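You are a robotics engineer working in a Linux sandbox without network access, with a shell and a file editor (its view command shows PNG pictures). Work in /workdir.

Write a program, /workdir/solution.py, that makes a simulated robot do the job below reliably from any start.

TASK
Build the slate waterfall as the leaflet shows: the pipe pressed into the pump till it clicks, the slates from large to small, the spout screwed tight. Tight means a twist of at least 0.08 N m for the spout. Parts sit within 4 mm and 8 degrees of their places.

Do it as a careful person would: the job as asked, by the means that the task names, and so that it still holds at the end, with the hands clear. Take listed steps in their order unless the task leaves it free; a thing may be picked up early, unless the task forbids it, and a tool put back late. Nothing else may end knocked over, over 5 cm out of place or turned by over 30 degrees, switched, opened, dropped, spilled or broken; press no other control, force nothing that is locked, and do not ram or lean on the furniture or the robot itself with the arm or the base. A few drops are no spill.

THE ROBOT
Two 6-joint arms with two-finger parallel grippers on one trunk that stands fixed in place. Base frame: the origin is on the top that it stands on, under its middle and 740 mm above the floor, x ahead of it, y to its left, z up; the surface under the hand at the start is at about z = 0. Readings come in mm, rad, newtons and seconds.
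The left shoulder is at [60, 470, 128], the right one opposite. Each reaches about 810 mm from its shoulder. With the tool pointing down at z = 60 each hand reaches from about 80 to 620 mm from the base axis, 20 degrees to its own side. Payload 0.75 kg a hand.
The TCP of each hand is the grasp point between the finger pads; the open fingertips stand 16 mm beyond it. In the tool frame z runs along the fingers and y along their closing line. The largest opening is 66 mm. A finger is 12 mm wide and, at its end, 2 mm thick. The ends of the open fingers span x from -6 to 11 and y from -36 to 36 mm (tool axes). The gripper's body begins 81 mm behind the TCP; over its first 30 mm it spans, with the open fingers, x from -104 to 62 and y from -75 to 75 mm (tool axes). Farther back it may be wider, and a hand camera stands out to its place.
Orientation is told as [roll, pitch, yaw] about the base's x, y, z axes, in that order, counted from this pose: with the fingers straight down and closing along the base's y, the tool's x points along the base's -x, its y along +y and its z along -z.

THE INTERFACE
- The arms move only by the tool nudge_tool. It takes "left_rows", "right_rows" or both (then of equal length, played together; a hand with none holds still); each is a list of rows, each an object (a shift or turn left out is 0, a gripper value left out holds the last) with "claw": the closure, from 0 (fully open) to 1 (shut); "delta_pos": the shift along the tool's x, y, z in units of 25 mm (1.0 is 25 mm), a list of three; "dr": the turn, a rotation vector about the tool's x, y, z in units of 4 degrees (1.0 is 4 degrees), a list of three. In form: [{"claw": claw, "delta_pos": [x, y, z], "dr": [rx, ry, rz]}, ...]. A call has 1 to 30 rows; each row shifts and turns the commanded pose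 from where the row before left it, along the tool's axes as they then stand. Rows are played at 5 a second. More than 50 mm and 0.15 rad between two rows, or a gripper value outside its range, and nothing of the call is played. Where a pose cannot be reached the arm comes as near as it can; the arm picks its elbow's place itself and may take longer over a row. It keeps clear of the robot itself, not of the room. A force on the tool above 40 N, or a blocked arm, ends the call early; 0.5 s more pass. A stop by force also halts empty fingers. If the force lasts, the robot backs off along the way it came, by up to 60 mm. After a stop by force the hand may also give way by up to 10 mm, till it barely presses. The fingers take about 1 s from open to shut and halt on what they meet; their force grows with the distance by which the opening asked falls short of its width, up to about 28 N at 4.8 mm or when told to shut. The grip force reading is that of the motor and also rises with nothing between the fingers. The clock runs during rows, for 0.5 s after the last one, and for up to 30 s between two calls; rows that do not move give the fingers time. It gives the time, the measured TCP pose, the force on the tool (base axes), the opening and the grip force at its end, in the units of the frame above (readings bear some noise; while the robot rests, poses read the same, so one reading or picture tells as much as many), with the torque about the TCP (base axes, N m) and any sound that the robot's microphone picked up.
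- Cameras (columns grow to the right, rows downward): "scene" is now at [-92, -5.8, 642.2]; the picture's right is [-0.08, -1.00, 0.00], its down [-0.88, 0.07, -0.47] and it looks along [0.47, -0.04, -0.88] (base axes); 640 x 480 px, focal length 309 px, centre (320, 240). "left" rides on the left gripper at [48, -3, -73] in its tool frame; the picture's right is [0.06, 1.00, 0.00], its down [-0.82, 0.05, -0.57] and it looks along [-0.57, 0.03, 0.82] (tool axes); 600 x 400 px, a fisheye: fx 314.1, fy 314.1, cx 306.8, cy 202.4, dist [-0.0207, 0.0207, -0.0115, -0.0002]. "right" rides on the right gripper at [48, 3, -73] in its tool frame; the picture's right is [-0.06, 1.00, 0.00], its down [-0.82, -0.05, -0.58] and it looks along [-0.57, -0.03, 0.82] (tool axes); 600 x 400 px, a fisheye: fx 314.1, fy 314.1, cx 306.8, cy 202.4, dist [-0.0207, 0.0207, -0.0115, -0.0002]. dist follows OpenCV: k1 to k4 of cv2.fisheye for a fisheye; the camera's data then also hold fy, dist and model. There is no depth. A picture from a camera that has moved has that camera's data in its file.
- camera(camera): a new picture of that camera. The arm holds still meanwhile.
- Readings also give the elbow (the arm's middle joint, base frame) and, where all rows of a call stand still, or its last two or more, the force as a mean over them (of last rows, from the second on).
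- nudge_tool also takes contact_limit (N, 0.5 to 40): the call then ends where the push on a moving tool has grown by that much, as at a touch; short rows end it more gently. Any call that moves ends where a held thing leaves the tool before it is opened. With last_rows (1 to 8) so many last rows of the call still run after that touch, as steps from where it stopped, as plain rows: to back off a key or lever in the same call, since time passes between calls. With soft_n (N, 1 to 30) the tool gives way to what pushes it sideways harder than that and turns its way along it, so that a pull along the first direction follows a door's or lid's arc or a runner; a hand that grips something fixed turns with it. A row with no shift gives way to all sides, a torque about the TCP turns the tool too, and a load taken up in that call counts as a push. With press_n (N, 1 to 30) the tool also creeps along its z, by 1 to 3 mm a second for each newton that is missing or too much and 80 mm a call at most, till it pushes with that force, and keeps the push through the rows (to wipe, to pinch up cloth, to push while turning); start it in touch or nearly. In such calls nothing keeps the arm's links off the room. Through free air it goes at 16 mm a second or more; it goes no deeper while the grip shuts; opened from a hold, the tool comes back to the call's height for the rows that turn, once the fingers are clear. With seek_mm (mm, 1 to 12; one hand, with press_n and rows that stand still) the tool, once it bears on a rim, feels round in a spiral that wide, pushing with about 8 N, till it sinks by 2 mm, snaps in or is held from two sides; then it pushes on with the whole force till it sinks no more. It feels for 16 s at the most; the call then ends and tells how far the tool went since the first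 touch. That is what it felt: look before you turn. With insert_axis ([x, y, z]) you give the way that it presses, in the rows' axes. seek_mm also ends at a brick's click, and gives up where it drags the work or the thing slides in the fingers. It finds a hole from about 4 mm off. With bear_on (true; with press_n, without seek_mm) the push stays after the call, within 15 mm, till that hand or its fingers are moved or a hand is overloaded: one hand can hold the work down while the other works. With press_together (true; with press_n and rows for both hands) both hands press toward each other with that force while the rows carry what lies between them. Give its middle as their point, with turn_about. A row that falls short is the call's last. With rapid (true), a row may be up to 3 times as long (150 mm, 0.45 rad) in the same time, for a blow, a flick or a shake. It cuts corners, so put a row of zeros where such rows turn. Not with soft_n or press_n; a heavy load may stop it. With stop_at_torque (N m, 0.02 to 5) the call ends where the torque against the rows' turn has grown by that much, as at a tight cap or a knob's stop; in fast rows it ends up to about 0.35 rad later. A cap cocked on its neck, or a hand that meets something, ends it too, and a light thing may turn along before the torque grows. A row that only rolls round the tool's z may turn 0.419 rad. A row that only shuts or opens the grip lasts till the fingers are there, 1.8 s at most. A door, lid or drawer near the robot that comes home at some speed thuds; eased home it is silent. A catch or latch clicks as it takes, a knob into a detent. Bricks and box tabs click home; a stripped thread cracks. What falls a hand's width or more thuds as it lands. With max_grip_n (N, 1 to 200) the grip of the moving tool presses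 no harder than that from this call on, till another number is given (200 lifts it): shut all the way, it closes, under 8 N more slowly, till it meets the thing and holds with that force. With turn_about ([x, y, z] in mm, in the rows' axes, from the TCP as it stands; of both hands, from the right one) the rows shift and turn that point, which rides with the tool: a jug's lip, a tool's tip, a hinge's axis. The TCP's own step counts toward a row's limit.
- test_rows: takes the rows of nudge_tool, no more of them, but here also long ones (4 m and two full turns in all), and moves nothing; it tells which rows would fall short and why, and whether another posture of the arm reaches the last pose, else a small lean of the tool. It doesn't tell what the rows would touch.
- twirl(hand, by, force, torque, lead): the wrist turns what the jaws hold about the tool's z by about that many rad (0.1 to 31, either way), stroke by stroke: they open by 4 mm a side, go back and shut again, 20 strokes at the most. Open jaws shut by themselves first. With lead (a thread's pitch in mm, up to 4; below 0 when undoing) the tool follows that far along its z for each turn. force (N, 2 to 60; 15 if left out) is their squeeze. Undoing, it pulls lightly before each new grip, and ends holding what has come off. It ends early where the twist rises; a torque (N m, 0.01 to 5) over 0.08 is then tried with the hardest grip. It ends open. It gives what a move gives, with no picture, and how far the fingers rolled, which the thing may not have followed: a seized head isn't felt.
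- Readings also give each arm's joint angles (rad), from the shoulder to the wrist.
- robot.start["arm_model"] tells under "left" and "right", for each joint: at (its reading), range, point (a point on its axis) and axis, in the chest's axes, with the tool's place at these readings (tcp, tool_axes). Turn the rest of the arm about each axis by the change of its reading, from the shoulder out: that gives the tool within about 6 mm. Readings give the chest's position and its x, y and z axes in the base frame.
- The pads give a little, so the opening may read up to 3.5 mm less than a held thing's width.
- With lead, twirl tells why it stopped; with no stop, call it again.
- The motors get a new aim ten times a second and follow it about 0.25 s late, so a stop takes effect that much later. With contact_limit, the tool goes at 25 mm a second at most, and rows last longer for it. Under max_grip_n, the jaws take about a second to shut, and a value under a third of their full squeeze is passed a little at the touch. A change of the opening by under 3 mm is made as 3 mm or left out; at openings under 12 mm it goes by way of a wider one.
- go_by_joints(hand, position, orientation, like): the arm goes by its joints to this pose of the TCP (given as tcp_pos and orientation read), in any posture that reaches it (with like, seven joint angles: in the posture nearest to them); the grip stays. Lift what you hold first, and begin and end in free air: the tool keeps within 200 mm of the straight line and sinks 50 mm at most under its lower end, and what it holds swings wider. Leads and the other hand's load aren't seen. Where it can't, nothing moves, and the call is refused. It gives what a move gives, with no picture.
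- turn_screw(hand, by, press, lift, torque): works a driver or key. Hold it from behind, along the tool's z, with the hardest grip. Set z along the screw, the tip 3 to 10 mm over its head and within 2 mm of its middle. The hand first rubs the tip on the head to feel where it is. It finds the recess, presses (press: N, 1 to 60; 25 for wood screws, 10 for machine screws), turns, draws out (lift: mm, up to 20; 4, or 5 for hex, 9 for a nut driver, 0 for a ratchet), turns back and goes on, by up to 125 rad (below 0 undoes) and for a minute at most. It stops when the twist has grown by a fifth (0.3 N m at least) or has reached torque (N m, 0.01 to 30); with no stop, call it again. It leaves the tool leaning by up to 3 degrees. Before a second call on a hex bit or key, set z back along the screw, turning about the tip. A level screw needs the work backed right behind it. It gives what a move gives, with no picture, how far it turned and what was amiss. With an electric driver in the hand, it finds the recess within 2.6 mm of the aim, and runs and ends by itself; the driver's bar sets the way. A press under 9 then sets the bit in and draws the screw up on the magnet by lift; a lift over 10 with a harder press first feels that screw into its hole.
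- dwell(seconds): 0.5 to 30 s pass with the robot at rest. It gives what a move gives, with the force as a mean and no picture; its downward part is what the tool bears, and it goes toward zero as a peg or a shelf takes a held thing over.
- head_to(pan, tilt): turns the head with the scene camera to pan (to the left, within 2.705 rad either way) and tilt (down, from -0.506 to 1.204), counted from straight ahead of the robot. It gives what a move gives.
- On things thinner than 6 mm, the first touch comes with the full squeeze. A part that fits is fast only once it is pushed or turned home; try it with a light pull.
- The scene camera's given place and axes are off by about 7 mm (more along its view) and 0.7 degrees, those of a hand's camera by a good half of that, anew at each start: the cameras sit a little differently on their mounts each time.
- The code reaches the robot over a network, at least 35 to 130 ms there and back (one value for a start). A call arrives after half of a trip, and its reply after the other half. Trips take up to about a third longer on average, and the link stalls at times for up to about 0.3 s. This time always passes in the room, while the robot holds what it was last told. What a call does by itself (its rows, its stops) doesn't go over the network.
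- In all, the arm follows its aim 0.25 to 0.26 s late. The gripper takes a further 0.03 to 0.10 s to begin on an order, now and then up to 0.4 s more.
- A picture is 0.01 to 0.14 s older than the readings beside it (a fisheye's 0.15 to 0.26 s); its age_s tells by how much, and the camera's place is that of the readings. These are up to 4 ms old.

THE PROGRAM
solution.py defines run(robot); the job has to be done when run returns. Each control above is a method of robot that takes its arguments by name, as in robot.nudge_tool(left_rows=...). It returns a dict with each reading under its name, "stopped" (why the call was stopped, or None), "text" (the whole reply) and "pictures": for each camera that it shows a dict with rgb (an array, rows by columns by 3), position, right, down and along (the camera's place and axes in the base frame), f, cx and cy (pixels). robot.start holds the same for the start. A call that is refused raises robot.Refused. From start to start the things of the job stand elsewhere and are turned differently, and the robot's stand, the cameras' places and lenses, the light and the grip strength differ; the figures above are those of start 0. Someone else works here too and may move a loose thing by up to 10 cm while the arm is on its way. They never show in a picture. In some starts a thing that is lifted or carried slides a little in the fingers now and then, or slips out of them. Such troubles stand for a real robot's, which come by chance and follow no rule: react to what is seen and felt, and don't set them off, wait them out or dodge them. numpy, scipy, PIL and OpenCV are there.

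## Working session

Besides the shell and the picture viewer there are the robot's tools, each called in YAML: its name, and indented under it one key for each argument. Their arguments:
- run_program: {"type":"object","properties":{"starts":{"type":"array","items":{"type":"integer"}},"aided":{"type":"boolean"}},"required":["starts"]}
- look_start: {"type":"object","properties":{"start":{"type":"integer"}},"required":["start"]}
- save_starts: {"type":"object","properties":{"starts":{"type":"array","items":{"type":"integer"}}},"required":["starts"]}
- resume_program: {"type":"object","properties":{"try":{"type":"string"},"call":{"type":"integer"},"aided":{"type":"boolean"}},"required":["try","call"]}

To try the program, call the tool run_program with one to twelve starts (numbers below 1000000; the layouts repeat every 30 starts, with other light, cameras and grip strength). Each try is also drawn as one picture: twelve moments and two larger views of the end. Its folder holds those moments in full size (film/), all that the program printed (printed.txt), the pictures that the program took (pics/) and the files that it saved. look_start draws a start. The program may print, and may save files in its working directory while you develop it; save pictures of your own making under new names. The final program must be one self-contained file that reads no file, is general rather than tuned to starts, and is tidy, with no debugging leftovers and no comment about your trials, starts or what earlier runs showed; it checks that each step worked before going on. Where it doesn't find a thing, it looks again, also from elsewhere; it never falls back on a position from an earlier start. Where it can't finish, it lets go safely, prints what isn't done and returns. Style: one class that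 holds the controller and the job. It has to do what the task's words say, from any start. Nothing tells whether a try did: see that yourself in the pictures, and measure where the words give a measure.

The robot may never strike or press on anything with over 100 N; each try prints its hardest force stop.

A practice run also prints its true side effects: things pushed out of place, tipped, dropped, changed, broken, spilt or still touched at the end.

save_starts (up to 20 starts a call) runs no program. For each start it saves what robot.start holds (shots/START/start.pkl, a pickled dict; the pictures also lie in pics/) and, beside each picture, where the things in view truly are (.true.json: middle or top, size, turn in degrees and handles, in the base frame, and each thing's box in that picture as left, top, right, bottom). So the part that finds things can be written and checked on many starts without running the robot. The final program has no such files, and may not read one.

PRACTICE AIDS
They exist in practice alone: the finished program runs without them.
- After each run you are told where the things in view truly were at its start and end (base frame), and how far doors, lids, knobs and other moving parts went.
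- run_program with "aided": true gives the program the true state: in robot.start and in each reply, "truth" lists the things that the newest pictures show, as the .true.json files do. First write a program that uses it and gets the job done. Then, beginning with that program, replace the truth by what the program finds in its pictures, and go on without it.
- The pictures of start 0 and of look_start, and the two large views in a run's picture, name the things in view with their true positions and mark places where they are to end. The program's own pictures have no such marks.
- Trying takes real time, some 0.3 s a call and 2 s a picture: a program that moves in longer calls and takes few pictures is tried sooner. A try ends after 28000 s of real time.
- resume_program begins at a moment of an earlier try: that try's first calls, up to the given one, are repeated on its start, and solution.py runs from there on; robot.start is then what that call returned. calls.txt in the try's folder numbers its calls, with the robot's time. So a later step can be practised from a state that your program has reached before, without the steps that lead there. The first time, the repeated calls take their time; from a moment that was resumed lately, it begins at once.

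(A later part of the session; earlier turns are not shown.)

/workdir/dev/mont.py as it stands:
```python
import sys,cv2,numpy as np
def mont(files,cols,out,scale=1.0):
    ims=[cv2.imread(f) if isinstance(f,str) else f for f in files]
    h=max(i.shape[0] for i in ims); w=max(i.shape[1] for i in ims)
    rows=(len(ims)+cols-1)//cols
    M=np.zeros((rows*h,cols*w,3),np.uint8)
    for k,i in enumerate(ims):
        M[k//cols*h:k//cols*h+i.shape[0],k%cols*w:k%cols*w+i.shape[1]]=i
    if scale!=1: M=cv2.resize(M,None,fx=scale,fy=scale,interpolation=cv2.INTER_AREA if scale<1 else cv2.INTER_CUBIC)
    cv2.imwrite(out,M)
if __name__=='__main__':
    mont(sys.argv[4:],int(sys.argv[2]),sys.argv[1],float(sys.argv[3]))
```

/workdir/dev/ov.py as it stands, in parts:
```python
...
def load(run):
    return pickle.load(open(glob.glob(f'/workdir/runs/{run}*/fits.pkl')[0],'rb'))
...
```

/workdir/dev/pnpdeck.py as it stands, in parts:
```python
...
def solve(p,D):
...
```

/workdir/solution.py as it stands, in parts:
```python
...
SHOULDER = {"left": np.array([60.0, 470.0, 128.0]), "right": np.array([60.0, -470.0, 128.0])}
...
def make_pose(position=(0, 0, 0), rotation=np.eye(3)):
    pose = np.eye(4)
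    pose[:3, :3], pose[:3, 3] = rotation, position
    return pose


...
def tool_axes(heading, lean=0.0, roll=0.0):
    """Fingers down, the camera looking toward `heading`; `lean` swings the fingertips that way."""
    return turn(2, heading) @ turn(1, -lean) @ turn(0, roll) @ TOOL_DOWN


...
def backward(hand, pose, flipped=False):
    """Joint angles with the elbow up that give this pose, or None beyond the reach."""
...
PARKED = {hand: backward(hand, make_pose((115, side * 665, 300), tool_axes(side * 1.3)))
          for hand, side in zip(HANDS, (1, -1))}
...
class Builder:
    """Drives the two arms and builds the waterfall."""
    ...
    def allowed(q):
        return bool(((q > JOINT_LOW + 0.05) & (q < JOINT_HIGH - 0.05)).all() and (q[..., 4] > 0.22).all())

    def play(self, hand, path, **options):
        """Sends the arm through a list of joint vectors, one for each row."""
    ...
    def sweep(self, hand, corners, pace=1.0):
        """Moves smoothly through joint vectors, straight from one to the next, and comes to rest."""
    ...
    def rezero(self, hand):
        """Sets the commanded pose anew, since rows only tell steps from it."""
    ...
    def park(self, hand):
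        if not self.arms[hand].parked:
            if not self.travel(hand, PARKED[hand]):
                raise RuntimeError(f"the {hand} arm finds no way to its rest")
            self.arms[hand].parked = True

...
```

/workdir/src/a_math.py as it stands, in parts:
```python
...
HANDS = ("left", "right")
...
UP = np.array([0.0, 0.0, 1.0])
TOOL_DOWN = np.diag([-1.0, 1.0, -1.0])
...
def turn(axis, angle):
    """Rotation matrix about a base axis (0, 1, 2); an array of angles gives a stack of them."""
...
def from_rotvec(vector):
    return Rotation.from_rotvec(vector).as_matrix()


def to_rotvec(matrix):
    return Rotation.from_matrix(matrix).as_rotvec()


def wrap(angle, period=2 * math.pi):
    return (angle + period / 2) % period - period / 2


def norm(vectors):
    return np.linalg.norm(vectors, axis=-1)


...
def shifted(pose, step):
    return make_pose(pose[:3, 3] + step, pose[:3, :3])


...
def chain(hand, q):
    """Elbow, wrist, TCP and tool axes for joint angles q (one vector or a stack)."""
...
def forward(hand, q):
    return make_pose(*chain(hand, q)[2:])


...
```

```bash
cd /workdir && cat > dev/exp1.py <<'E'
import pickle
def run(robot):
    B = Builder(robot); B.park("right"); B.park("left"); out = []; rng = np.random.default_rng(int(robot.start["left_tcp_pos"][0]))
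    for h, side in (("left", 1), ("right", -1)):
        arm = B.arms[h]; n = 0
        while n < 12:
            r, a = rng.uniform(140, 640), rng.uniform(-1.45, -0.9)
            q0 = backward(h, make_pose(SHOULDER[h] * (1, 1, 0) + (r * math.cos(a), side * r * math.sin(a), rng.uniform(215, 260)), tool_axes(side * a + rng.uniform(-1.5, 1.5), rng.uniform(0, 0.6))))
            if q0 is None or not B.allowed(q0) or q0[2] < 0.5: continue
            n += 1; B.sweep(h, [q0]); B.rezero(h)
            for sign in (np.array([1, 1, 1, 1, 1, 1]), -np.array([1, 1, 1, 1, 1, 1])):
                for k, size in enumerate((3.2, 1, 1, 1)):
                    B.play(h, [arm.aim + size * sign * 0.01])
                    if k: out.append((h, sign[0], arm.aim.copy(), arm.q.copy()))
        B.sweep(h, [PARKED[h]])
    pickle.dump(out, open("exp.pkl", "wb"))
E
cat src/[a-z]_*.py dev/exp1.py > solution.py
```

```text
(no output)
```

run_program:
  starts: [60,31]
  aided: true

```text
start 60: the program ran to its end; ended at 287 s after 246 calls; force stops 0; side effects: none; picture: runs/025_start60/film.png
truly, at the start (base frame, mm): waterfall basin middle [178.0, 9.0, 28.0], turned 2.0 degrees; cordless pump middle [396.0, 75.0, 17.0], turned -100.0 degrees; filter jacket middle [35.0, 168.0, 13.0], turned -119.0 degrees; basin deck middle [334.0, 295.0, 11.0], turned -90.0 degrees; largest slate middle [189.0, -203.0, 5.0], turned -84.0 degrees; spacer middle [347.0, -129.0, 7.0], turned -92.0 degrees; large slate middle [414.0, -182.0, 5.0], turned -84.0 degrees; spacer middle [355.0, -453.0, 7.0], turned 47.0 degrees; middle slate middle [386.0, -47.0, 5.0], turned 47.0 degrees; spacer middle [357.0, -303.0, 7.0], turned -123.0 degrees; small slate middle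 [31.0, -131.0, 5.0], turned -117.0 degrees; spacer middle [438.0, -363.0, 7.0], turned -86.0 degrees; smallest slate middle [276.0, -313.0, 5.0], turned 160.0 degrees; plant cup middle [161.0, -342.0, 33.0], turned -166.0 degrees; plant cup middle [349.0, -509.0, 33.0], turned -8.0 degrees; riser pipe middle [158.0, 322.0, 84.0], turned -101.0 degrees
truly, at the end (base frame, mm): waterfall basin middle [178.0, 9.0, 28.0], turned 2.0 degrees; cordless pump middle [396.0, 75.0, 17.0], turned -100.0 degrees; filter jacket middle [35.0, 168.0, 13.0], turned -119.0 degrees; basin deck middle [334.0, 295.0, 11.0], turned -90.0 degrees; largest slate middle [189.0, -203.0, 5.0], turned -84.0 degrees; spacer middle [347.0, -129.0, 7.0], turned -92.0 degrees; large slate middle [414.0, -182.0, 5.0], turned -84.0 degrees; spacer middle [355.0, -453.0, 7.0], turned 47.0 degrees; middle slate middle [386.0, -47.0, 5.0], turned 47.0 degrees; spacer middle [357.0, -303.0, 7.0], turned -123.0 degrees; small slate middle [31.0, -131.0, 5.0], turned -117.0 degrees; spacer middle [438.0, -363.0, 7.0], turned -86.0 degrees; smallest slate middle [276.0, -313.0, 5.0], turned 160.0 degrees; plant cup middle [161.0, -342.0, 33.0], turned -166.0 degrees; plant cup middle [349.0, -509.0, 33.0], turned -8.0 degrees; riser pipe middle [158.0, 322.0, 84.0], turned -101.0 degrees

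start 31: the program ran to its end; ended at 272 s after 244 calls; force stops 0; side effects: none; picture: runs/025_start31/film.png
truly, at the start (base frame, mm): waterfall basin middle [310.0, 139.0, 28.0], turned -90.0 degrees; cordless pump middle [447.0, 311.0, 17.0], turned 174.0 degrees; filter jacket middle [196.0, 343.0, 13.0], turned -169.0 degrees; basin deck middle [438.0, 532.0, 11.0], turned 5.0 degrees; largest slate middle [104.0, 143.0, 5.0], turned -57.0 degrees; spacer middle [327.0, -284.0, 7.0], turned -16.0 degrees; large slate middle [550.0, -127.0, 5.0], turned -92.0 degrees; spacer middle [280.0, -36.0, 7.0], turned -157.0 degrees; middle slate middle [33.0, -156.0, 5.0], turned -132.0 degrees; spacer middle [461.0, 141.0, 7.0], turned 38.0 degrees; small slate middle [450.0, -200.0, 5.0], turned 178.0 degrees; spacer middle [103.0, 35.0, 7.0], turned -63.0 degrees; smallest slate middle [454.0, 88.0, 5.0], turned -180.0 degrees; plant cup middle [352.0, -42.0, 33.0], turned -48.0 degrees; plant cup middle [500.0, -269.0, 33.0], turned 146.0 degrees; riser pipe middle [242.0, 485.0, 84.0], turned -124.0 degrees
truly, at the end (base frame, mm): waterfall basin middle [310.0, 139.0, 28.0], turned -90.0 degrees; cordless pump middle [447.0, 311.0, 17.0], turned 174.0 degrees; filter jacket middle [196.0, 343.0, 13.0], turned -169.0 degrees; basin deck middle [438.0, 532.0, 11.0], turned 5.0 degrees; largest slate middle [104.0, 143.0, 5.0], turned -57.0 degrees; spacer middle [327.0, -284.0, 7.0], turned -16.0 degrees; large slate middle [550.0, -127.0, 5.0], turned -92.0 degrees; spacer middle [280.0, -36.0, 7.0], turned -157.0 degrees; middle slate middle [33.0, -156.0, 5.0], turned -132.0 degrees; spacer middle [461.0, 141.0, 7.0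], turned 38.0 degrees; small slate middle [450.0, -200.0, 5.0], turned 178.0 degrees; spacer middle [103.0, 35.0, 7.0], turned -63.0 degrees; smallest slate middle [454.0, 88.0, 5.0], turned -180.0 degrees; plant cup middle [352.0, -42.0, 33.0], turned -48.0 degrees; plant cup middle [500.0, -269.0, 33.0], turned 146.0 degrees; riser pipe middle [242.0, 485.0, 84.0], turned -124.0 degrees
```

```bash
cd /workdir/dev && cat > t33.py <<'E'
from lib import *
for fn in sorted(glob.glob('/workdir/runs/025*/exp.pkl')):
  out=pickle.load(open(fn,'rb'))
  for h in HANDS:
    for sg in (1,-1):
        O=[o for o in out if o[0]==h and o[1]==sg]; q=np.array([o[3] for o in O]); lag=1e3*(np.array([o[2] for o in O])-q)
        e,w,t,ax=chain(h,q); rad=np.c_[np.cos(q[:,0]),np.sin(q[:,0]),0*q[:,0]]
        E,W,T=(((x-SHOULDER[h])*rad).sum(1) for x in (e,w,t)); M=0.6*W+0.4*T
        def reg(y,*x):
            A=np.c_[np.ones(len(y)),*x]; c=np.linalg.lstsq(A,y,rcond=None)[0]; return '%s sd%.1f'%(c.round(1),(y-A@c).std())
        print(fn[-18:-8],h,sg,'j1',reg(lag[:,0],M/500),'j2',reg(lag[:,1],M/500),'j3',reg(lag[:,2],(M-E)/300),'j4',reg(lag[:,3]),'j5',reg(lag[:,4]),'j6',reg(lag[:,5]))
E
python3 t33.py
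```

```text
25_start31 left 1 j1 [2.2 5.3] sd2.8 j2 [  9.8 -22.1] sd3.2 j3 [ 27.6 -28.2] sd3.9 j4 [2.9] sd3.2 j5 [1.3] sd4.3 j6 [4.6] sd3.9
25_start31 left -1 j1 [-5.6  0.7] sd2.8 j2 [ 10.  -48.8] sd3.5 j3 [ 33.2 -47.6] sd6.4 j4 [-2.3] sd3.1 j5 [-4.4] sd3.7 j6 [-4.7] sd3.5
25_start31 right 1 j1 [1.6 4.7] sd2.6 j2 [  6.4 -15.1] sd2.5 j3 [-3.8  2.5] sd3.0 j4 [3.4] sd3.8 j5 [2.] sd3.0 j6 [3.5] sd3.8
25_start31 right -1 j1 [-4.1 -0.4] sd2.1 j2 [  3.3 -33.3] sd3.2 j3 [ 26.5 -46.6] sd3.6 j4 [-1.2] sd2.8 j5 [-3.1] sd3.4 j6 [-3.8] sd3.3
25_start60 left 1 j1 [3.  3.7] sd3.1 j2 [  5.3 -13.6] sd3.1 j3 [ 25.3 -28.7] sd5.2 j4 [1.7] sd2.0 j5 [2.8] sd3.7 j6 [3.9] sd3.7
25_start60 left -1 j1 [-5.6 -1.6] sd3.2 j2 [  4.6 -37.1] sd2.2 j3 [ 19.5 -37.8] sd3.2 j4 [-3.] sd2.9 j5 [-1.8] sd2.8 j6 [-4.3] sd4.7
25_start60 right 1 j1 [4.2 2.1] sd2.2 j2 [  4.6 -11.3] sd2.5 j3 [ 31.5 -34.6] sd4.2 j4 [3.7] sd3.0 j5 [1.3] sd3.4 j6 [3.2] sd3.0
25_start60 right -1 j1 [-6.4  1. ] sd2.3 j2 [  8.7 -43.8] sd2.6 j3 [-27.8  11.6] sd3.1 j4 [-2.] sd3.0 j5 [-4.7] sd3.1 j6 [-3.3] sd3.3
```

```bash
cd /workdir/dev && cat > t33.py <<'E'
from lib import *
np.set_printoptions(precision=1)
for fn in sorted(glob.glob('/workdir/runs/025*/exp.pkl')):
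  out=pickle.load(open(fn,'rb'))
  for h in HANDS:
    O=[o for o in out if o[0]==h]; q=np.array([o[3] for o in O]).reshape(12,2,3,6); lag=1e3*(np.array([o[2] for o in O]).reshape(12,2,3,6)-q)
    m=lag.mean(2); print(h,'within',np.sqrt(lag.var(2,ddof=1).mean((0,1))),'centre sd',m.mean(1).std(0),'half',(m[:,0]-m[:,1]).mean(0)/2,'sd',(m[:,0]-m[:,1]).std(0)/2)
    if h=='left':
      for k in range(12):
        qq=q[k,0,0]; e,w,t,ax=chain(h,qq); rad=np.array([np.cos(qq[0]),np.sin(qq[0]),0]); E,W,T=((x-SHOULDER[h])@rad for x in (e,w,t))
        print('   E W T %4.0f %4.0f %4.0f'%(E,W,T),'centre',m[k].mean(0),'half',(m[k,0]-m[k,1])/2)
r=(lag-m[:,:,None]).reshape(-1,6); print(np.corrcoef(r.T))
E
python3 t33.py
```

```text
left within [2.5 2.6 2.9 2.  3.2 3.3] centre sd [1.3 8.1 4.7 2.3 2.6 1.4] half [5.4 8.6 7.4 2.6 2.8 4.7] sd [1.5 3.2 2.2 1.4 1.6 2.1]
   E W T  -79  217  285 centre [-0.6 -9.  -7.4 -2.9 -4.1 -0.2] half [8.8 7.1 6.5 0.3 6.8 6.4]
   E W T   -0  298  281 centre [  0.2 -11.6  -9.   -0.7  -0.6  -0.4] half [ 5.9  7.2 10.   3.7  2.   6.5]
   E W T    9  305  389 centre [ -0.9 -11.2 -10.6   1.4  -3.3  -2.6] half [ 3.2  8.5  7.1  4.5  3.6 -0.2]
   E W T  -42  256  262 centre [  0.4  -8.3 -10.8   1.   -1.   -0.5] half [4.4 7.1 9.2 2.7 1.7 3.3]
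   E W T  -96  201  182 centre [-1.5 -3.7 -9.8 -3.2 -0.6  0. ] half [3.2 2.5 9.4 4.6 1.8 2.3]
   E W T  178  476  501 centre [  1.1 -23.5  -5.    2.5  -1.8   0.3] half [ 6.1 12.6  5.9  1.9  4.1  6.5]
   E W T  189  485  463 centre [  0.7 -22.1  -6.8   1.7   0.8   1.4] half [ 7.3 14.3  4.1  0.2  3.   7. ]
   E W T  -29  268  250 centre [-2.6 -9.8 -8.6 -1.1 -0.8 -2.7] half [5.2 8.5 9.  2.6 2.1 6.3]
   E W T -109  190  171 centre [ 1.1 -5.7 -8.9  2.8  0.5  1.1] half [3.9 6.6 8.2 2.9 2.8 2.9]
   E W T   36  335  313 centre [  1.8 -10.4 -11.3   1.4   2.    1.2] half [5.5 8.5 7.7 2.5 4.  5.7]
   E W T  239  529  505 centre [  2.  -32.1   6.6  -3.2  -8.2   2. ] half [ 5.4 13.1  2.8  1.8  1.7  5.1]
   E W T  -36  255  326 centre [  0.9  -8.  -11.5   3.6  -2.   -0.1] half [5.6 6.7 9.3 3.6 0.6 4. ]
right within [2.2 2.3 2.6 2.2 2.9 3.1] centre sd [1.3 5.8 2.1 2.6 1.8 1.4] half [4.5 7.3 9.9 2.3 2.6 3.6] sd [1.2 2.5 2.  1.  1.3 2.1]
left within [2.5 2.4 3.1 2.1 2.9 3.1] centre sd [1.1 6.2 2.8 1.6 1.9 1.5] half [6.  8.2 7.8 2.4 2.3 4.1] sd [2.2 3.  2.3 1.  1.3 3. ]
   E W T  -17  280  256 centre [ -2.8  -8.2 -12.4  -0.3   2.6  -2.2] half [6.5 6.7 8.4 1.8 2.9 4.9]
   E W T   31  329  312 centre [  1.5 -14.3  -7.2  -0.5  -0.9  -0.8] half [ 6.6  6.  11.2  2.5  0.6  4.2]
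   E W T  186  483  460 centre [ -0.  -20.3  -6.4  -1.   -0.5   0.4] half [ 5.3 11.2 10.1  2.6  1.2  4.6]
   E W T  174  473  465 centre [ -0.6 -20.8  -8.1  -1.4  -1.4   0.2] half [ 4.8 12.2  5.   1.9  3.4  2.9]
   E W T -153  147  140 centre [-0.5 -2.5 -7.2 -1.8 -2.9  2.2] half [ 0.2  3.5  9.   3.5  0.4 -2.7]
   E W T  176  475  485 centre [  0.  -18.7 -13.3   0.1   2.4   0.5] half [7.1 9.8 8.4 1.1 1.7 4.5]
   E W T  -81  218  219 centre [ -1.6  -6.4 -10.2  -1.9   0.3  -2.8] half [7.5 6.7 5.8 2.6 4.7 5.2]
   E W T  192  488  463 centre [ -1.  -17.7 -14.5   1.7   4.   -0.1] half [ 8.2 13.9  2.6  0.3  3.9  6. ]
   E W T   71  369  399 centre [ -0.2 -13.4 -13.8   1.6   1.9   1.8] half [6.8 8.6 8.9 2.1 2.  7.9]
   E W T   54  351  345 centre [ -0.1 -10.1 -12.8  -0.5   0.3   1.3] half [6.1 9.8 6.5 3.  2.5 2.2]
   E W T  -96  203  173 centre [  0.5  -4.3 -10.9  -4.2   0.4  -0.2] half [9.2 5.1 8.8 3.1 2.9 8.8]
   E W T  -67  233  215 centre [-2.2 -6.5 -7.8  0.7 -0.7 -2.4] half [4.3 5.3 8.6 3.7 1.3 0.7]
right within [2.1 2.2 3.  2.2 3.1 2.3] centre sd [1.2 6.9 1.9 2.3 1.7 1.9] half [5.7 9.2 6.6 2.9 3.  3.2] sd [0.9 4.2 2.3 0.7 1.2 1.6]
[[ 1.  -0.   0.1 -0.7  0.1  0.7]
 [-0.   1.  -0.8  0.1  0.6  0. ]
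 [ 0.1 -0.8  1.  -0.1 -0.6  0.1]
 [-0.7  0.1 -0.1  1.   0.1 -0.5]
 [ 0.1  0.6 -0.6  0.1  1.   0.1]
 [ 0.7  0.   0.1 -0.5  0.1  1. ]]
```

```bash
cd /workdir/dev && cat > t34.py <<'E'
from lib import *
out=sum((pickle.load(open(fn,'rb')) for fn in sorted(glob.glob('/workdir/runs/025*/exp.pkl'))),[])
C=np.array([forward(o[0],o[2]) for o in out]); M=np.array([forward(o[0],o[3]) for o in out])
dm=lambda x:(x.reshape(-1,3,x.shape[-1])-x.reshape(-1,3,x.shape[-1]).mean(1,keepdims=True)).reshape(x.shape)
print('pos',dm(M[:,:3,3]-C[:,:3,3]).std(0)*1.22)
print('rot base',1e3*dm(to_rotvec(M[:,:3,:3]@C[:,:3,:3].transpose(0,2,1))).std(0)*1.22,'tool',1e3*dm(to_rotvec(C[:,:3,:3].transpose(0,2,1)@M[:,:3,:3])).std(0)*1.22)
def scan(name,c,m,periods):
    r=dm(wrap(m-c) if name!='pos' else m-c)
    for k in range(c.shape[1]):
        s=[abs((r[:,k]*np.exp(2j*np.pi*c[:,k]/p)).sum())/np.sqrt((r[:,k]**2).sum()) for p in periods]; i=np.argmax(s); print(name,k,'%.5f %.1f'%(periods[i],s[i]),end=' | ')
    print()
P=1/np.arange(20,1000,0.05)
for name,f in dict(euler=lambda R:Rotation.from_matrix(R@TOOL_DOWN).as_euler('xyz'),euler2=lambda R:Rotation.from_matrix(R).as_euler('xyz'),rv=lambda R:to_rotvec(R@TOOL_DOWN),quat=lambda R:Rotation.from_matrix(R).as_quat(canonical=True),mat=lambda R:R.reshape(-1,9)[:,:4]).items():
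    scan(name,f(C[:,:3,:3]),f(M[:,:3,:3]),P)
scan('joint',np.array([o[2] for o in out]),np.array([o[3] for o in out]),P)
scan('pos',C[:,:3,3],M[:,:3,3],1/np.arange(0.1,3,0.0005))
E
python3 t34.py
```

```text
pos [0.43 0.51 0.61]
rot base [2.8  2.4  2.32] tool [2.7  2.61 2.29]
euler 0 0.00276 2.5 | euler 1 0.00130 2.8 | euler 2 0.00287 3.3 | 
euler2 0 0.00560 2.5 | euler2 1 0.00130 2.8 | euler2 2 0.00287 2.9 | 
rv 0 0.00115 2.8 | rv 1 0.00218 2.6 | rv 2 0.00151 3.6 | 
quat 0 0.00466 2.8 | quat 1 0.00151 2.5 | quat 2 0.00112 2.4 | quat 3 0.04728 2.8 | 
mat 0 0.00253 3.1 | mat 1 0.00634 2.8 | mat 2 0.00176 3.2 | mat 3 0.00110 3.0 | 
joint 0 0.00421 3.5 | joint 1 0.00416 3.3 | joint 2 0.00290 3.0 | joint 3 0.00104 3.8 | joint 4 0.00108 3.6 | joint 5 0.01664 3.7 | 
pos 0 0.59049 2.9 | pos 1 0.36238 2.9 | pos 2 1.57233 2.3 | 
```

```bash
cd /workdir && cat > dev/exp1.py <<'E'
import pickle
def run(robot):
    B = Builder(robot); B.park("right"); h = "left"; arm = B.arms[h]; out = {}
    q0 = backward(h, make_pose((200, 60, 240), tool_axes(-1.3, 0.4)))
    B.sweep(h, [q0]); B.rezero(h)
    for name, size, extra, opt in (("tiny", 0.3, 0, {}), ("small", 1, 0, {}), ("mid", 5, 0, {}), ("zeros", 5, 3, {}), ("rows", 1, -4, {}), ("limit", 5, 0, dict(contact_limit=20))):
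        B.sweep(h, [q0 - 0.1]); B.play(h, [arm.aim + 0.04]); out[name] = []
        for k in range(16):
            q = arm.aim + size * 1e-3
            B.play(h, [q] * (1 + extra) if extra >= 0 else [arm.aim + size * 1e-3 * j for j in range(1, 6)], **opt)
            out[name].append((arm.aim.copy(), arm.q.copy()))
    pickle.dump(out, open("exp.pkl", "wb"))
E
cat src/[a-z]_*.py dev/exp1.py > solution.py
```

```text
(no output)
```

run_program:
  starts: [60]
  aided: true

```text
start 60: the program ran to its end; ended at 127 s after 111 calls; force stops 0; side effects: none; picture: runs/026_start60/film.png
truly, at the start (base frame, mm): waterfall basin middle [178.0, 9.0, 28.0], turned 2.0 degrees; cordless pump middle [396.0, 75.0, 17.0], turned -100.0 degrees; filter jacket middle [35.0, 168.0, 13.0], turned -119.0 degrees; basin deck middle [334.0, 295.0, 11.0], turned -90.0 degrees; largest slate middle [189.0, -203.0, 5.0], turned -84.0 degrees; spacer middle [347.0, -129.0, 7.0], turned -92.0 degrees; large slate middle [414.0, -182.0, 5.0], turned -84.0 degrees; spacer middle [355.0, -453.0, 7.0], turned 47.0 degrees; middle slate middle [386.0, -47.0, 5.0], turned 47.0 degrees; spacer middle [357.0, -303.0, 7.0], turned -123.0 degrees; small slate middle [31.0, -131.0, 5.0], turned -117.0 degrees; spacer middle [438.0, -363.0, 7.0], turned -86.0 degrees; smallest slate middle [276.0, -313.0, 5.0], turned 160.0 degrees; plant cup middle [161.0, -342.0, 33.0], turned -166.0 degrees; plant cup middle [349.0, -509.0, 33.0], turned -8.0 degrees; riser pipe middle [158.0, 322.0, 84.0], turned -101.0 degrees
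truly, at the end (base frame, mm): waterfall basin middle [178.0, 9.0, 28.0], turned 2.0 degrees; cordless pump middle [396.0, 75.0, 17.0], turned -100.0 degrees; filter jacket middle [35.0, 168.0, 13.0], turned -119.0 degrees; basin deck middle [334.0, 295.0, 11.0], turned -90.0 degrees; largest slate middle [189.0, -203.0, 5.0], turned -84.0 degrees; spacer middle [347.0, -129.0, 7.0], turned -92.0 degrees; large slate middle [414.0, -182.0, 5.0], turned -84.0 degrees; spacer middle [355.0, -453.0, 7.0], turned 47.0 degrees; middle slate middle [386.0, -47.0, 5.0], turned 47.0 degrees; spacer middle [357.0, -303.0, 7.0], turned -123.0 degrees; small slate middle [31.0, -131.0, 5.0], turned -117.0 degrees; spacer middle [438.0, -363.0, 7.0], turned -86.0 degrees; smallest slate middle [276.0, -313.0, 5.0], turned 160.0 degrees; plant cup middle [161.0, -342.0, 33.0], turned -166.0 degrees; plant cup middle [349.0, -509.0, 33.0], turned -8.0 degrees; riser pipe middle [158.0, 322.0, 84.0], turned -101.0 degrees
```

```bash
cd /workdir/dev && cat > t35.py <<'E'
from lib import *
np.set_printoptions(precision=1)
out=pickle.load(open(glob.glob('/workdir/runs/026*/exp.pkl')[0],'rb'))
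for name,O in out.items():
    C=np.array([forward('left',o[0]) for o in O]); M=np.array([forward('left',o[1]) for o in O])
    p=M[:,:3,3]-C[:,:3,3]; r=1e3*to_rotvec(M[:,:3,:3]@C[:,:3,:3].transpose(0,2,1))
    print(name,'pos sd',p.std(0).round(2),'rot sd',r.std(0)); print('   x',p[:,0]); print('   y',p[:,1]); print('   rx',r[:,0])
E
python3 t35.py
```

```text
tiny pos sd [0.5 0.3 0.5] rot sd [2.6 2.3 1.5]
   x [-2.5 -2.6 -2.8 -2.7 -2.7 -3.2 -3.3 -3.3 -3.5 -3.6 -2.7 -2.8 -1.9 -1.9 -2.  -2.2]
   y [-1.1 -0.9 -0.9 -0.9 -1.  -0.4 -0.5 -0.6 -0.6 -0.7 -0.7 -0.8 -0.2 -0.3 -0.4 -0.5]
   rx [ 9.9 10.8 10.8 11.8 10.8 12.2 11.3 11.3 10.3 10.5 11.  10.1 18.  17.1 16.1 15.1]
small pos sd [0.6 0.4 0.8] rot sd [1.7 2.7 1.9]
   x [-1.4 -1.4 -1.9 -2.2 -2.7 -1.5 -2.7 -2.5 -1.6 -2.  -1.7 -0.7 -1.1 -2.2 -1.4 -1.8]
   y [-0.7 -0.3 -0.6 -0.7 -0.8 -0.1 -0.  -0.2  0.   0.2  0.5  0.1 -0.1 -0.4 -0.1 -0.4]
   rx [11.9 14.4 11.2 10.7  9.9 11.8 14.7 11.5 11.9 12.9 13.5 13.   9.8 11.8 11.5  8.2]
mid pos sd [0.4 0.6 0.9] rot sd [2.8 2.7 2.5]
   x [-2.1 -2.5 -2.6 -2.5 -2.6 -3.3 -3.1 -3.2 -2.5 -2.2 -3.6 -2.4 -2.9 -2.9 -2.8 -2.8]
   y [-0.  -0.1  0.1 -0.1 -0.9 -1.5 -1.2 -1.5 -0.8 -1.1 -1.8 -1.4 -1.2 -0.5 -0.8 -0.5]
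   rx [ 4.1  9.6 11.9  8.   4.1  5.6  5.7  7.5 10.1  5.3  5.7  7.   9.2 14.2  6.5 10.3]
zeros pos sd [0.3 0.5 0.7] rot sd [3.9 2.3 1.8]
   x [-1.8 -1.8 -1.3 -1.4 -1.9 -2.5 -1.9 -1.7 -2.2 -2.1 -2.  -2.3 -1.9 -2.3 -1.3 -1.7]
   y [-0.4 -1.9 -0.4 -1.2 -0.2 -1.2 -0.4 -0.7 -1.3 -0.5 -0.8 -1.4 -1.2 -1.1  0.2 -1.2]
   rx [ 9.3 12.9 16.7  9.7 14.1  5.4 10.6  5.4  8.6 13.8 11.   3.6  6.6  8.4 17.7  9.8]
rows pos sd [0.5 0.5 0.9] rot sd [3.  2.5 1.5]
   x [-1.7 -1.3 -2.1 -1.6 -0.9 -0.8 -1.9 -1.8 -2.1 -1.7 -2.1 -1.6 -2.2 -1.9 -1.9 -0.7]
   y [-1.4 -1.  -1.1 -1.3 -1.7 -1.5 -2.1 -1.6 -2.  -2.  -2.4 -2.  -1.9 -2.2 -2.7 -2.4]
   rx [ 7.4 10.6 16.7  8.5  6.7 10.5 13.   8.8  7.7  9.2  6.9  9.6 14.5  9.3  6.3  5.4]
limit pos sd [0.4 0.5 1.1] rot sd [2.9 2.3 2.4]
   x [-0.1 -0.4 -0.8 -1.4 -1.5 -0.9 -1.2 -1.  -0.7 -0.8 -0.8  0.  -0.3 -0.5 -0.6 -1.1]
   y [-3.3 -3.  -2.2 -2.8 -2.4 -2.5 -2.6 -2.2 -2.2 -3.2 -3.  -2.7 -3.5 -4.  -3.4 -3.5]
   rx [ 4.1  7.4 10.4  7.6  7.9  9.4 10.5  6.6 13.4  5.6  5.9  9.8  2.9  3.3  6.8 11. ]
```

```bash
cd /workdir/dev && cat > t36.py <<'E'
from lib import *
h='left'; rng=np.random.default_rng(0)
def WE(q):
    e,w=chain(h,q)[:2]; rad=turn(2,q[0])[:,0]; return (w-SHOULDER[h])@rad,(e-SHOULDER[h])@rad
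def model(q):
    W,E=WE(q); return np.array([0,-0.052*(W-110),-10*(W-E)/300,0,0,0])*1e-3, np.array([5.7,0.026*W,8,2.5,2.6,4])*1e-3
class Sim:
    def __init__(s,q):
        s.c=rng.normal(size=6)*np.array([.5,2,2,1,1,.5])*1e-3; s.k=1+0.17*rng.normal(size=6); s.q=q-model(q)[0]; s.aim=q
    def play(s,aim):
        s.aim=aim; P=forward(h,aim); j=backward(h,make_pose(P[:3,3]+rng.normal(size=3)*(.42,.42,.55),from_rotvec(rng.normal(size=3)*2.6e-3)@P[:3,:3]))
        c,w=model(s.q); c=c+s.c; w=w*s.k; s.q=np.clip(s.q,j-c-w,j-c+w)
def solve3(goal,P):
    J=(chain(h,goal+1e-4*np.eye(6)[:3])[2]-chain(h,goal)[2]).T*1e4; goal=goal.copy(); goal[:3]+=np.linalg.solve(J,P[:3,3]-chain(h,goal)[2]); return goal,J
def old(s,P,st):
    if not st: st.update(up=np.array([5e-3,-3e-3,3e-3]),dn=np.array([-5e-3,-5e-5*norm(P[:2,3]-SHOULDER[h][:2]),-3e-3]))
    wanted=backward(h,P); lag=s.aim-s.q; goal,J=solve3(wanted-np.r_[0,0,0,lag[3:]],P)
    if abs(goal[1]-s.q[1])<2.5e-3:
        r=turn(2,s.q[0])[:,0]@J; goal[2]+=(goal[1]-s.q[1])*np.clip(r[1]/r[2],-1.5,1.5); goal[1]=s.q[1]
    way=(goal-s.q)[:3]/(6e-4,2.5e-3,1e-3); up,dn=st['up'],st['dn']
    rest=np.clip(lag[:3],*np.sort([.75*dn+.25*up,.25*dn+.75*up],axis=0))
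    s.play(np.r_[goal[:3]+np.where(way>1,up,np.where(way<-1,dn,rest)),wanted[3:]])
    lag=(s.aim-s.q)[:3]; st['up']=np.where(way>1,lag,up); st['dn']=np.where(way<-1,lag,dn)
def new(gain=.3,thr=(1.5,2.5,2,3,3,3),keep=1.0,ramp=True,joint=.5):
    thr=np.array(thr)*1e-3
    def f(s,P,st):
        if not st: st.update(b=np.zeros(6),w=np.zeros(6))
        wanted=backward(h,P); c,w=model(s.q); c=c+st['b']; w=w+st['w']
        goal=wanted.copy(); still=np.abs(wanted-s.q)<thr*2; still[:3]=False
        goal=np.where(still,wanted+keep*(s.q-wanted),wanted); goal,J=solve3(goal,P)
        if abs(goal[1]-s.q[1])<2.5e-3:
            r=turn(2,s.q[0])[:,0]@J; goal[2]+=(goal[1]-s.q[1])*np.clip(r[1]/r[2],-1.5,1.5); goal[1]=s.q[1]
        way=(goal-s.q)/thr; way=np.clip(way,-1,1) if ramp else np.where(np.abs(way)>1,np.sign(way),0)
        s.play(goal+c+w*way); e=(goal-s.q)*gain*(np.abs(way)>=1)
        st['b']+=e*joint; st['w']+=e*way*(1-joint)
    return f
def test(f,n=150):
    global rng; rng=np.random.default_rng(1); E=[]
    for k in range(n):
        r=rng.uniform(380,560); P=make_pose((60+r*.3,470-r*.954,60),tool_axes(-1.27+rng.uniform(-1.2,1.2),rng.uniform(0,.7))); q=backward(h,shifted(P,60*UP))
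        if q is None or backward(h,shifted(P,-12*UP)) is None or q[2]<.55 or q[4]<.3: continue
        s=Sim(q); s.play(q); q=backward(h,shifted(P,32*UP)); s.play(q+[0,-3e-5*r,0,0,0,0]); st={}; e=[]
        for z in (20,14,9,5,2.5,-.5,-3,-5.5):
            f(s,shifted(P,z*UP),st); e.append(turn(2,-q[0])@(chain(h,s.q)[2]-P[:3,3]-z*UP))
        E.append(e)
    E=np.array(E); return 'first %s entry %s out>1: %.2f'%(np.sqrt((E[:,0]**2).mean(0)),np.sqrt((E[:,4:7]**2).mean((0,1))),(np.abs(E[:,4:7,:2]).max(-1)>1).mean())
print('old',test(old))
for kw in [{},dict(gain=0),dict(gain=.5),dict(ramp=False),dict(keep=0),dict(keep=.5),dict(thr=(3,2.5,3,3,3,3)),dict(thr=(.8,2.5,1,3,3,3)),dict(thr=(2.5,4,4,2,2,2)),dict(thr=(2.5,4,4,5,5,5)),dict(joint=1),dict(thr=(2.5,4,4,5,5,5),keep=0),dict(thr=(2.5,4,4,8,8,8),keep=0)]: print(kw,test(new(**kw)))
E
python3 t36.py
```

```text
old first [1.77 0.63 3.04] entry [0.77 0.62 1.12] out>1: 0.30
{} first [0.94 0.55 1.58] entry [0.61 0.56 0.99] out>1: 0.17
{'gain': 0} first [0.94 0.55 1.58] entry [0.85 0.54 1.55] out>1: 0.29
{'gain': 0.5} first [0.94 0.55 1.58] entry [0.62 0.56 0.95] out>1: 0.17
{'ramp': False} first [0.94 0.57 1.58] entry [0.65 0.62 1.02] out>1: 0.21
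{'keep': 0} first [0.94 0.53 1.58] entry [0.61 0.52 0.94] out>1: 0.14
{'keep': 0.5} first [0.94 0.53 1.58] entry [0.63 0.53 0.96] out>1: 0.15
{'thr': (3, 2.5, 3, 3, 3, 3)} first [0.94 0.55 1.58] entry [0.64 0.63 1.01] out>1: 0.19
{'thr': (0.8, 2.5, 1, 3, 3, 3)} first [0.94 0.54 1.58] entry [0.61 0.57 0.98] out>1: 0.14
{'thr': (2.5, 4, 4, 2, 2, 2)} first [0.94 0.56 1.56] entry [0.66 0.57 1.07] out>1: 0.18
{'thr': (2.5, 4, 4, 5, 5, 5)} first [0.94 0.57 1.56] entry [0.66 0.61 1.06] out>1: 0.21
{'joint': 1} first [0.94 0.55 1.58] entry [0.66 0.59 1.02] out>1: 0.21
{'thr': (2.5, 4, 4, 5, 5, 5), 'keep': 0} first [0.94 0.53 1.56] entry [0.68 0.51 1.04] out>1: 0.20
{'thr': (2.5, 4, 4, 8, 8, 8), 'keep': 0} first [0.94 0.53 1.56] entry [0.67 0.51 1.04] out>1: 0.21
```

```bash
cd /workdir/dev && python3 - <<'E'
s=open('t36.py').read(); s=s[:s.index("print('old'")]
s+='''
def new2(gain=.35,thr=(1,1.5,1,2,2,2),wg=.5,allp=1,scale=1,wristgain=1):
    thr=np.array(thr)*1e-3
    def f(s,P,st):
        if not st: st.update(b=np.zeros(6),w=np.zeros(6))
        goal=backward(h,P); c,w=model(s.q); c=c+st['b']; w=w*scale+st['w']
        way=np.clip((goal-s.q)/thr,-1,1)
        s.play(goal+c+w*way); e=(goal-s.q)*gain*(1 if allp else (np.abs(way)>=1))*np.array([1,1,1,wristgain,wristgain,wristgain])
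        st['b']+=e*(1-wg); st['w']+=e*way*wg
    return f
for kw in [{},dict(wg=0),dict(wg=0,gain=.25),dict(allp=0),dict(gain=.25),dict(gain=.5),dict(thr=(.5,.5,.5,.5,.5,.5)),dict(thr=(2,2,2,2,2,2)),dict(thr=(1,1,1,1,1,1)),dict(thr=(1,1,1,4,4,4)),dict(scale=.85),dict(scale=1.1),dict(wg=0,gain=.25,thr=(1,1,1,1,1,1))]: print(kw,test(new2(**kw),300))
'''
open('t37.py','w').write(s)
E
python3 t37.py
```

```text
{} first [0.93 0.5  1.61] entry [0.58 0.52 0.85] out>1: 0.13
{'wg': 0} first [0.93 0.5  1.61] entry [0.63 0.54 0.9 ] out>1: 0.17
{'wg': 0, 'gain': 0.25} first [0.93 0.5  1.61] entry [0.64 0.52 0.94] out>1: 0.16
{'allp': 0} first [0.93 0.5  1.61] entry [0.58 0.52 0.85] out>1: 0.13
{'gain': 0.25} first [0.93 0.5  1.61] entry [0.59 0.51 0.89] out>1: 0.14
{'gain': 0.5} first [0.93 0.5  1.61] entry [0.6  0.54 0.86] out>1: 0.15
{'thr': (0.5, 0.5, 0.5, 0.5, 0.5, 0.5)} first [0.93 0.51 1.61] entry [0.59 0.53 0.84] out>1: 0.13
{'thr': (2, 2, 2, 2, 2, 2)} first [0.93 0.5  1.61] entry [0.59 0.52 0.85] out>1: 0.14
{'thr': (1, 1, 1, 1, 1, 1)} first [0.93 0.5  1.61] entry [0.58 0.52 0.84] out>1: 0.13
{'thr': (1, 1, 1, 4, 4, 4)} first [0.93 0.5  1.61] entry [0.58 0.51 0.84] out>1: 0.12
{'scale': 0.85} first [0.97 0.5  1.85] entry [0.57 0.51 0.83] out>1: 0.13
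{'scale': 1.1} first [0.98 0.5  1.84] entry [0.6  0.53 0.87] out>1: 0.15
{'wg': 0, 'gain': 0.25, 'thr': (1, 1, 1, 1, 1, 1)} first [0.93 0.5  1.61] entry [0.64 0.53 0.94] out>1: 0.16
```

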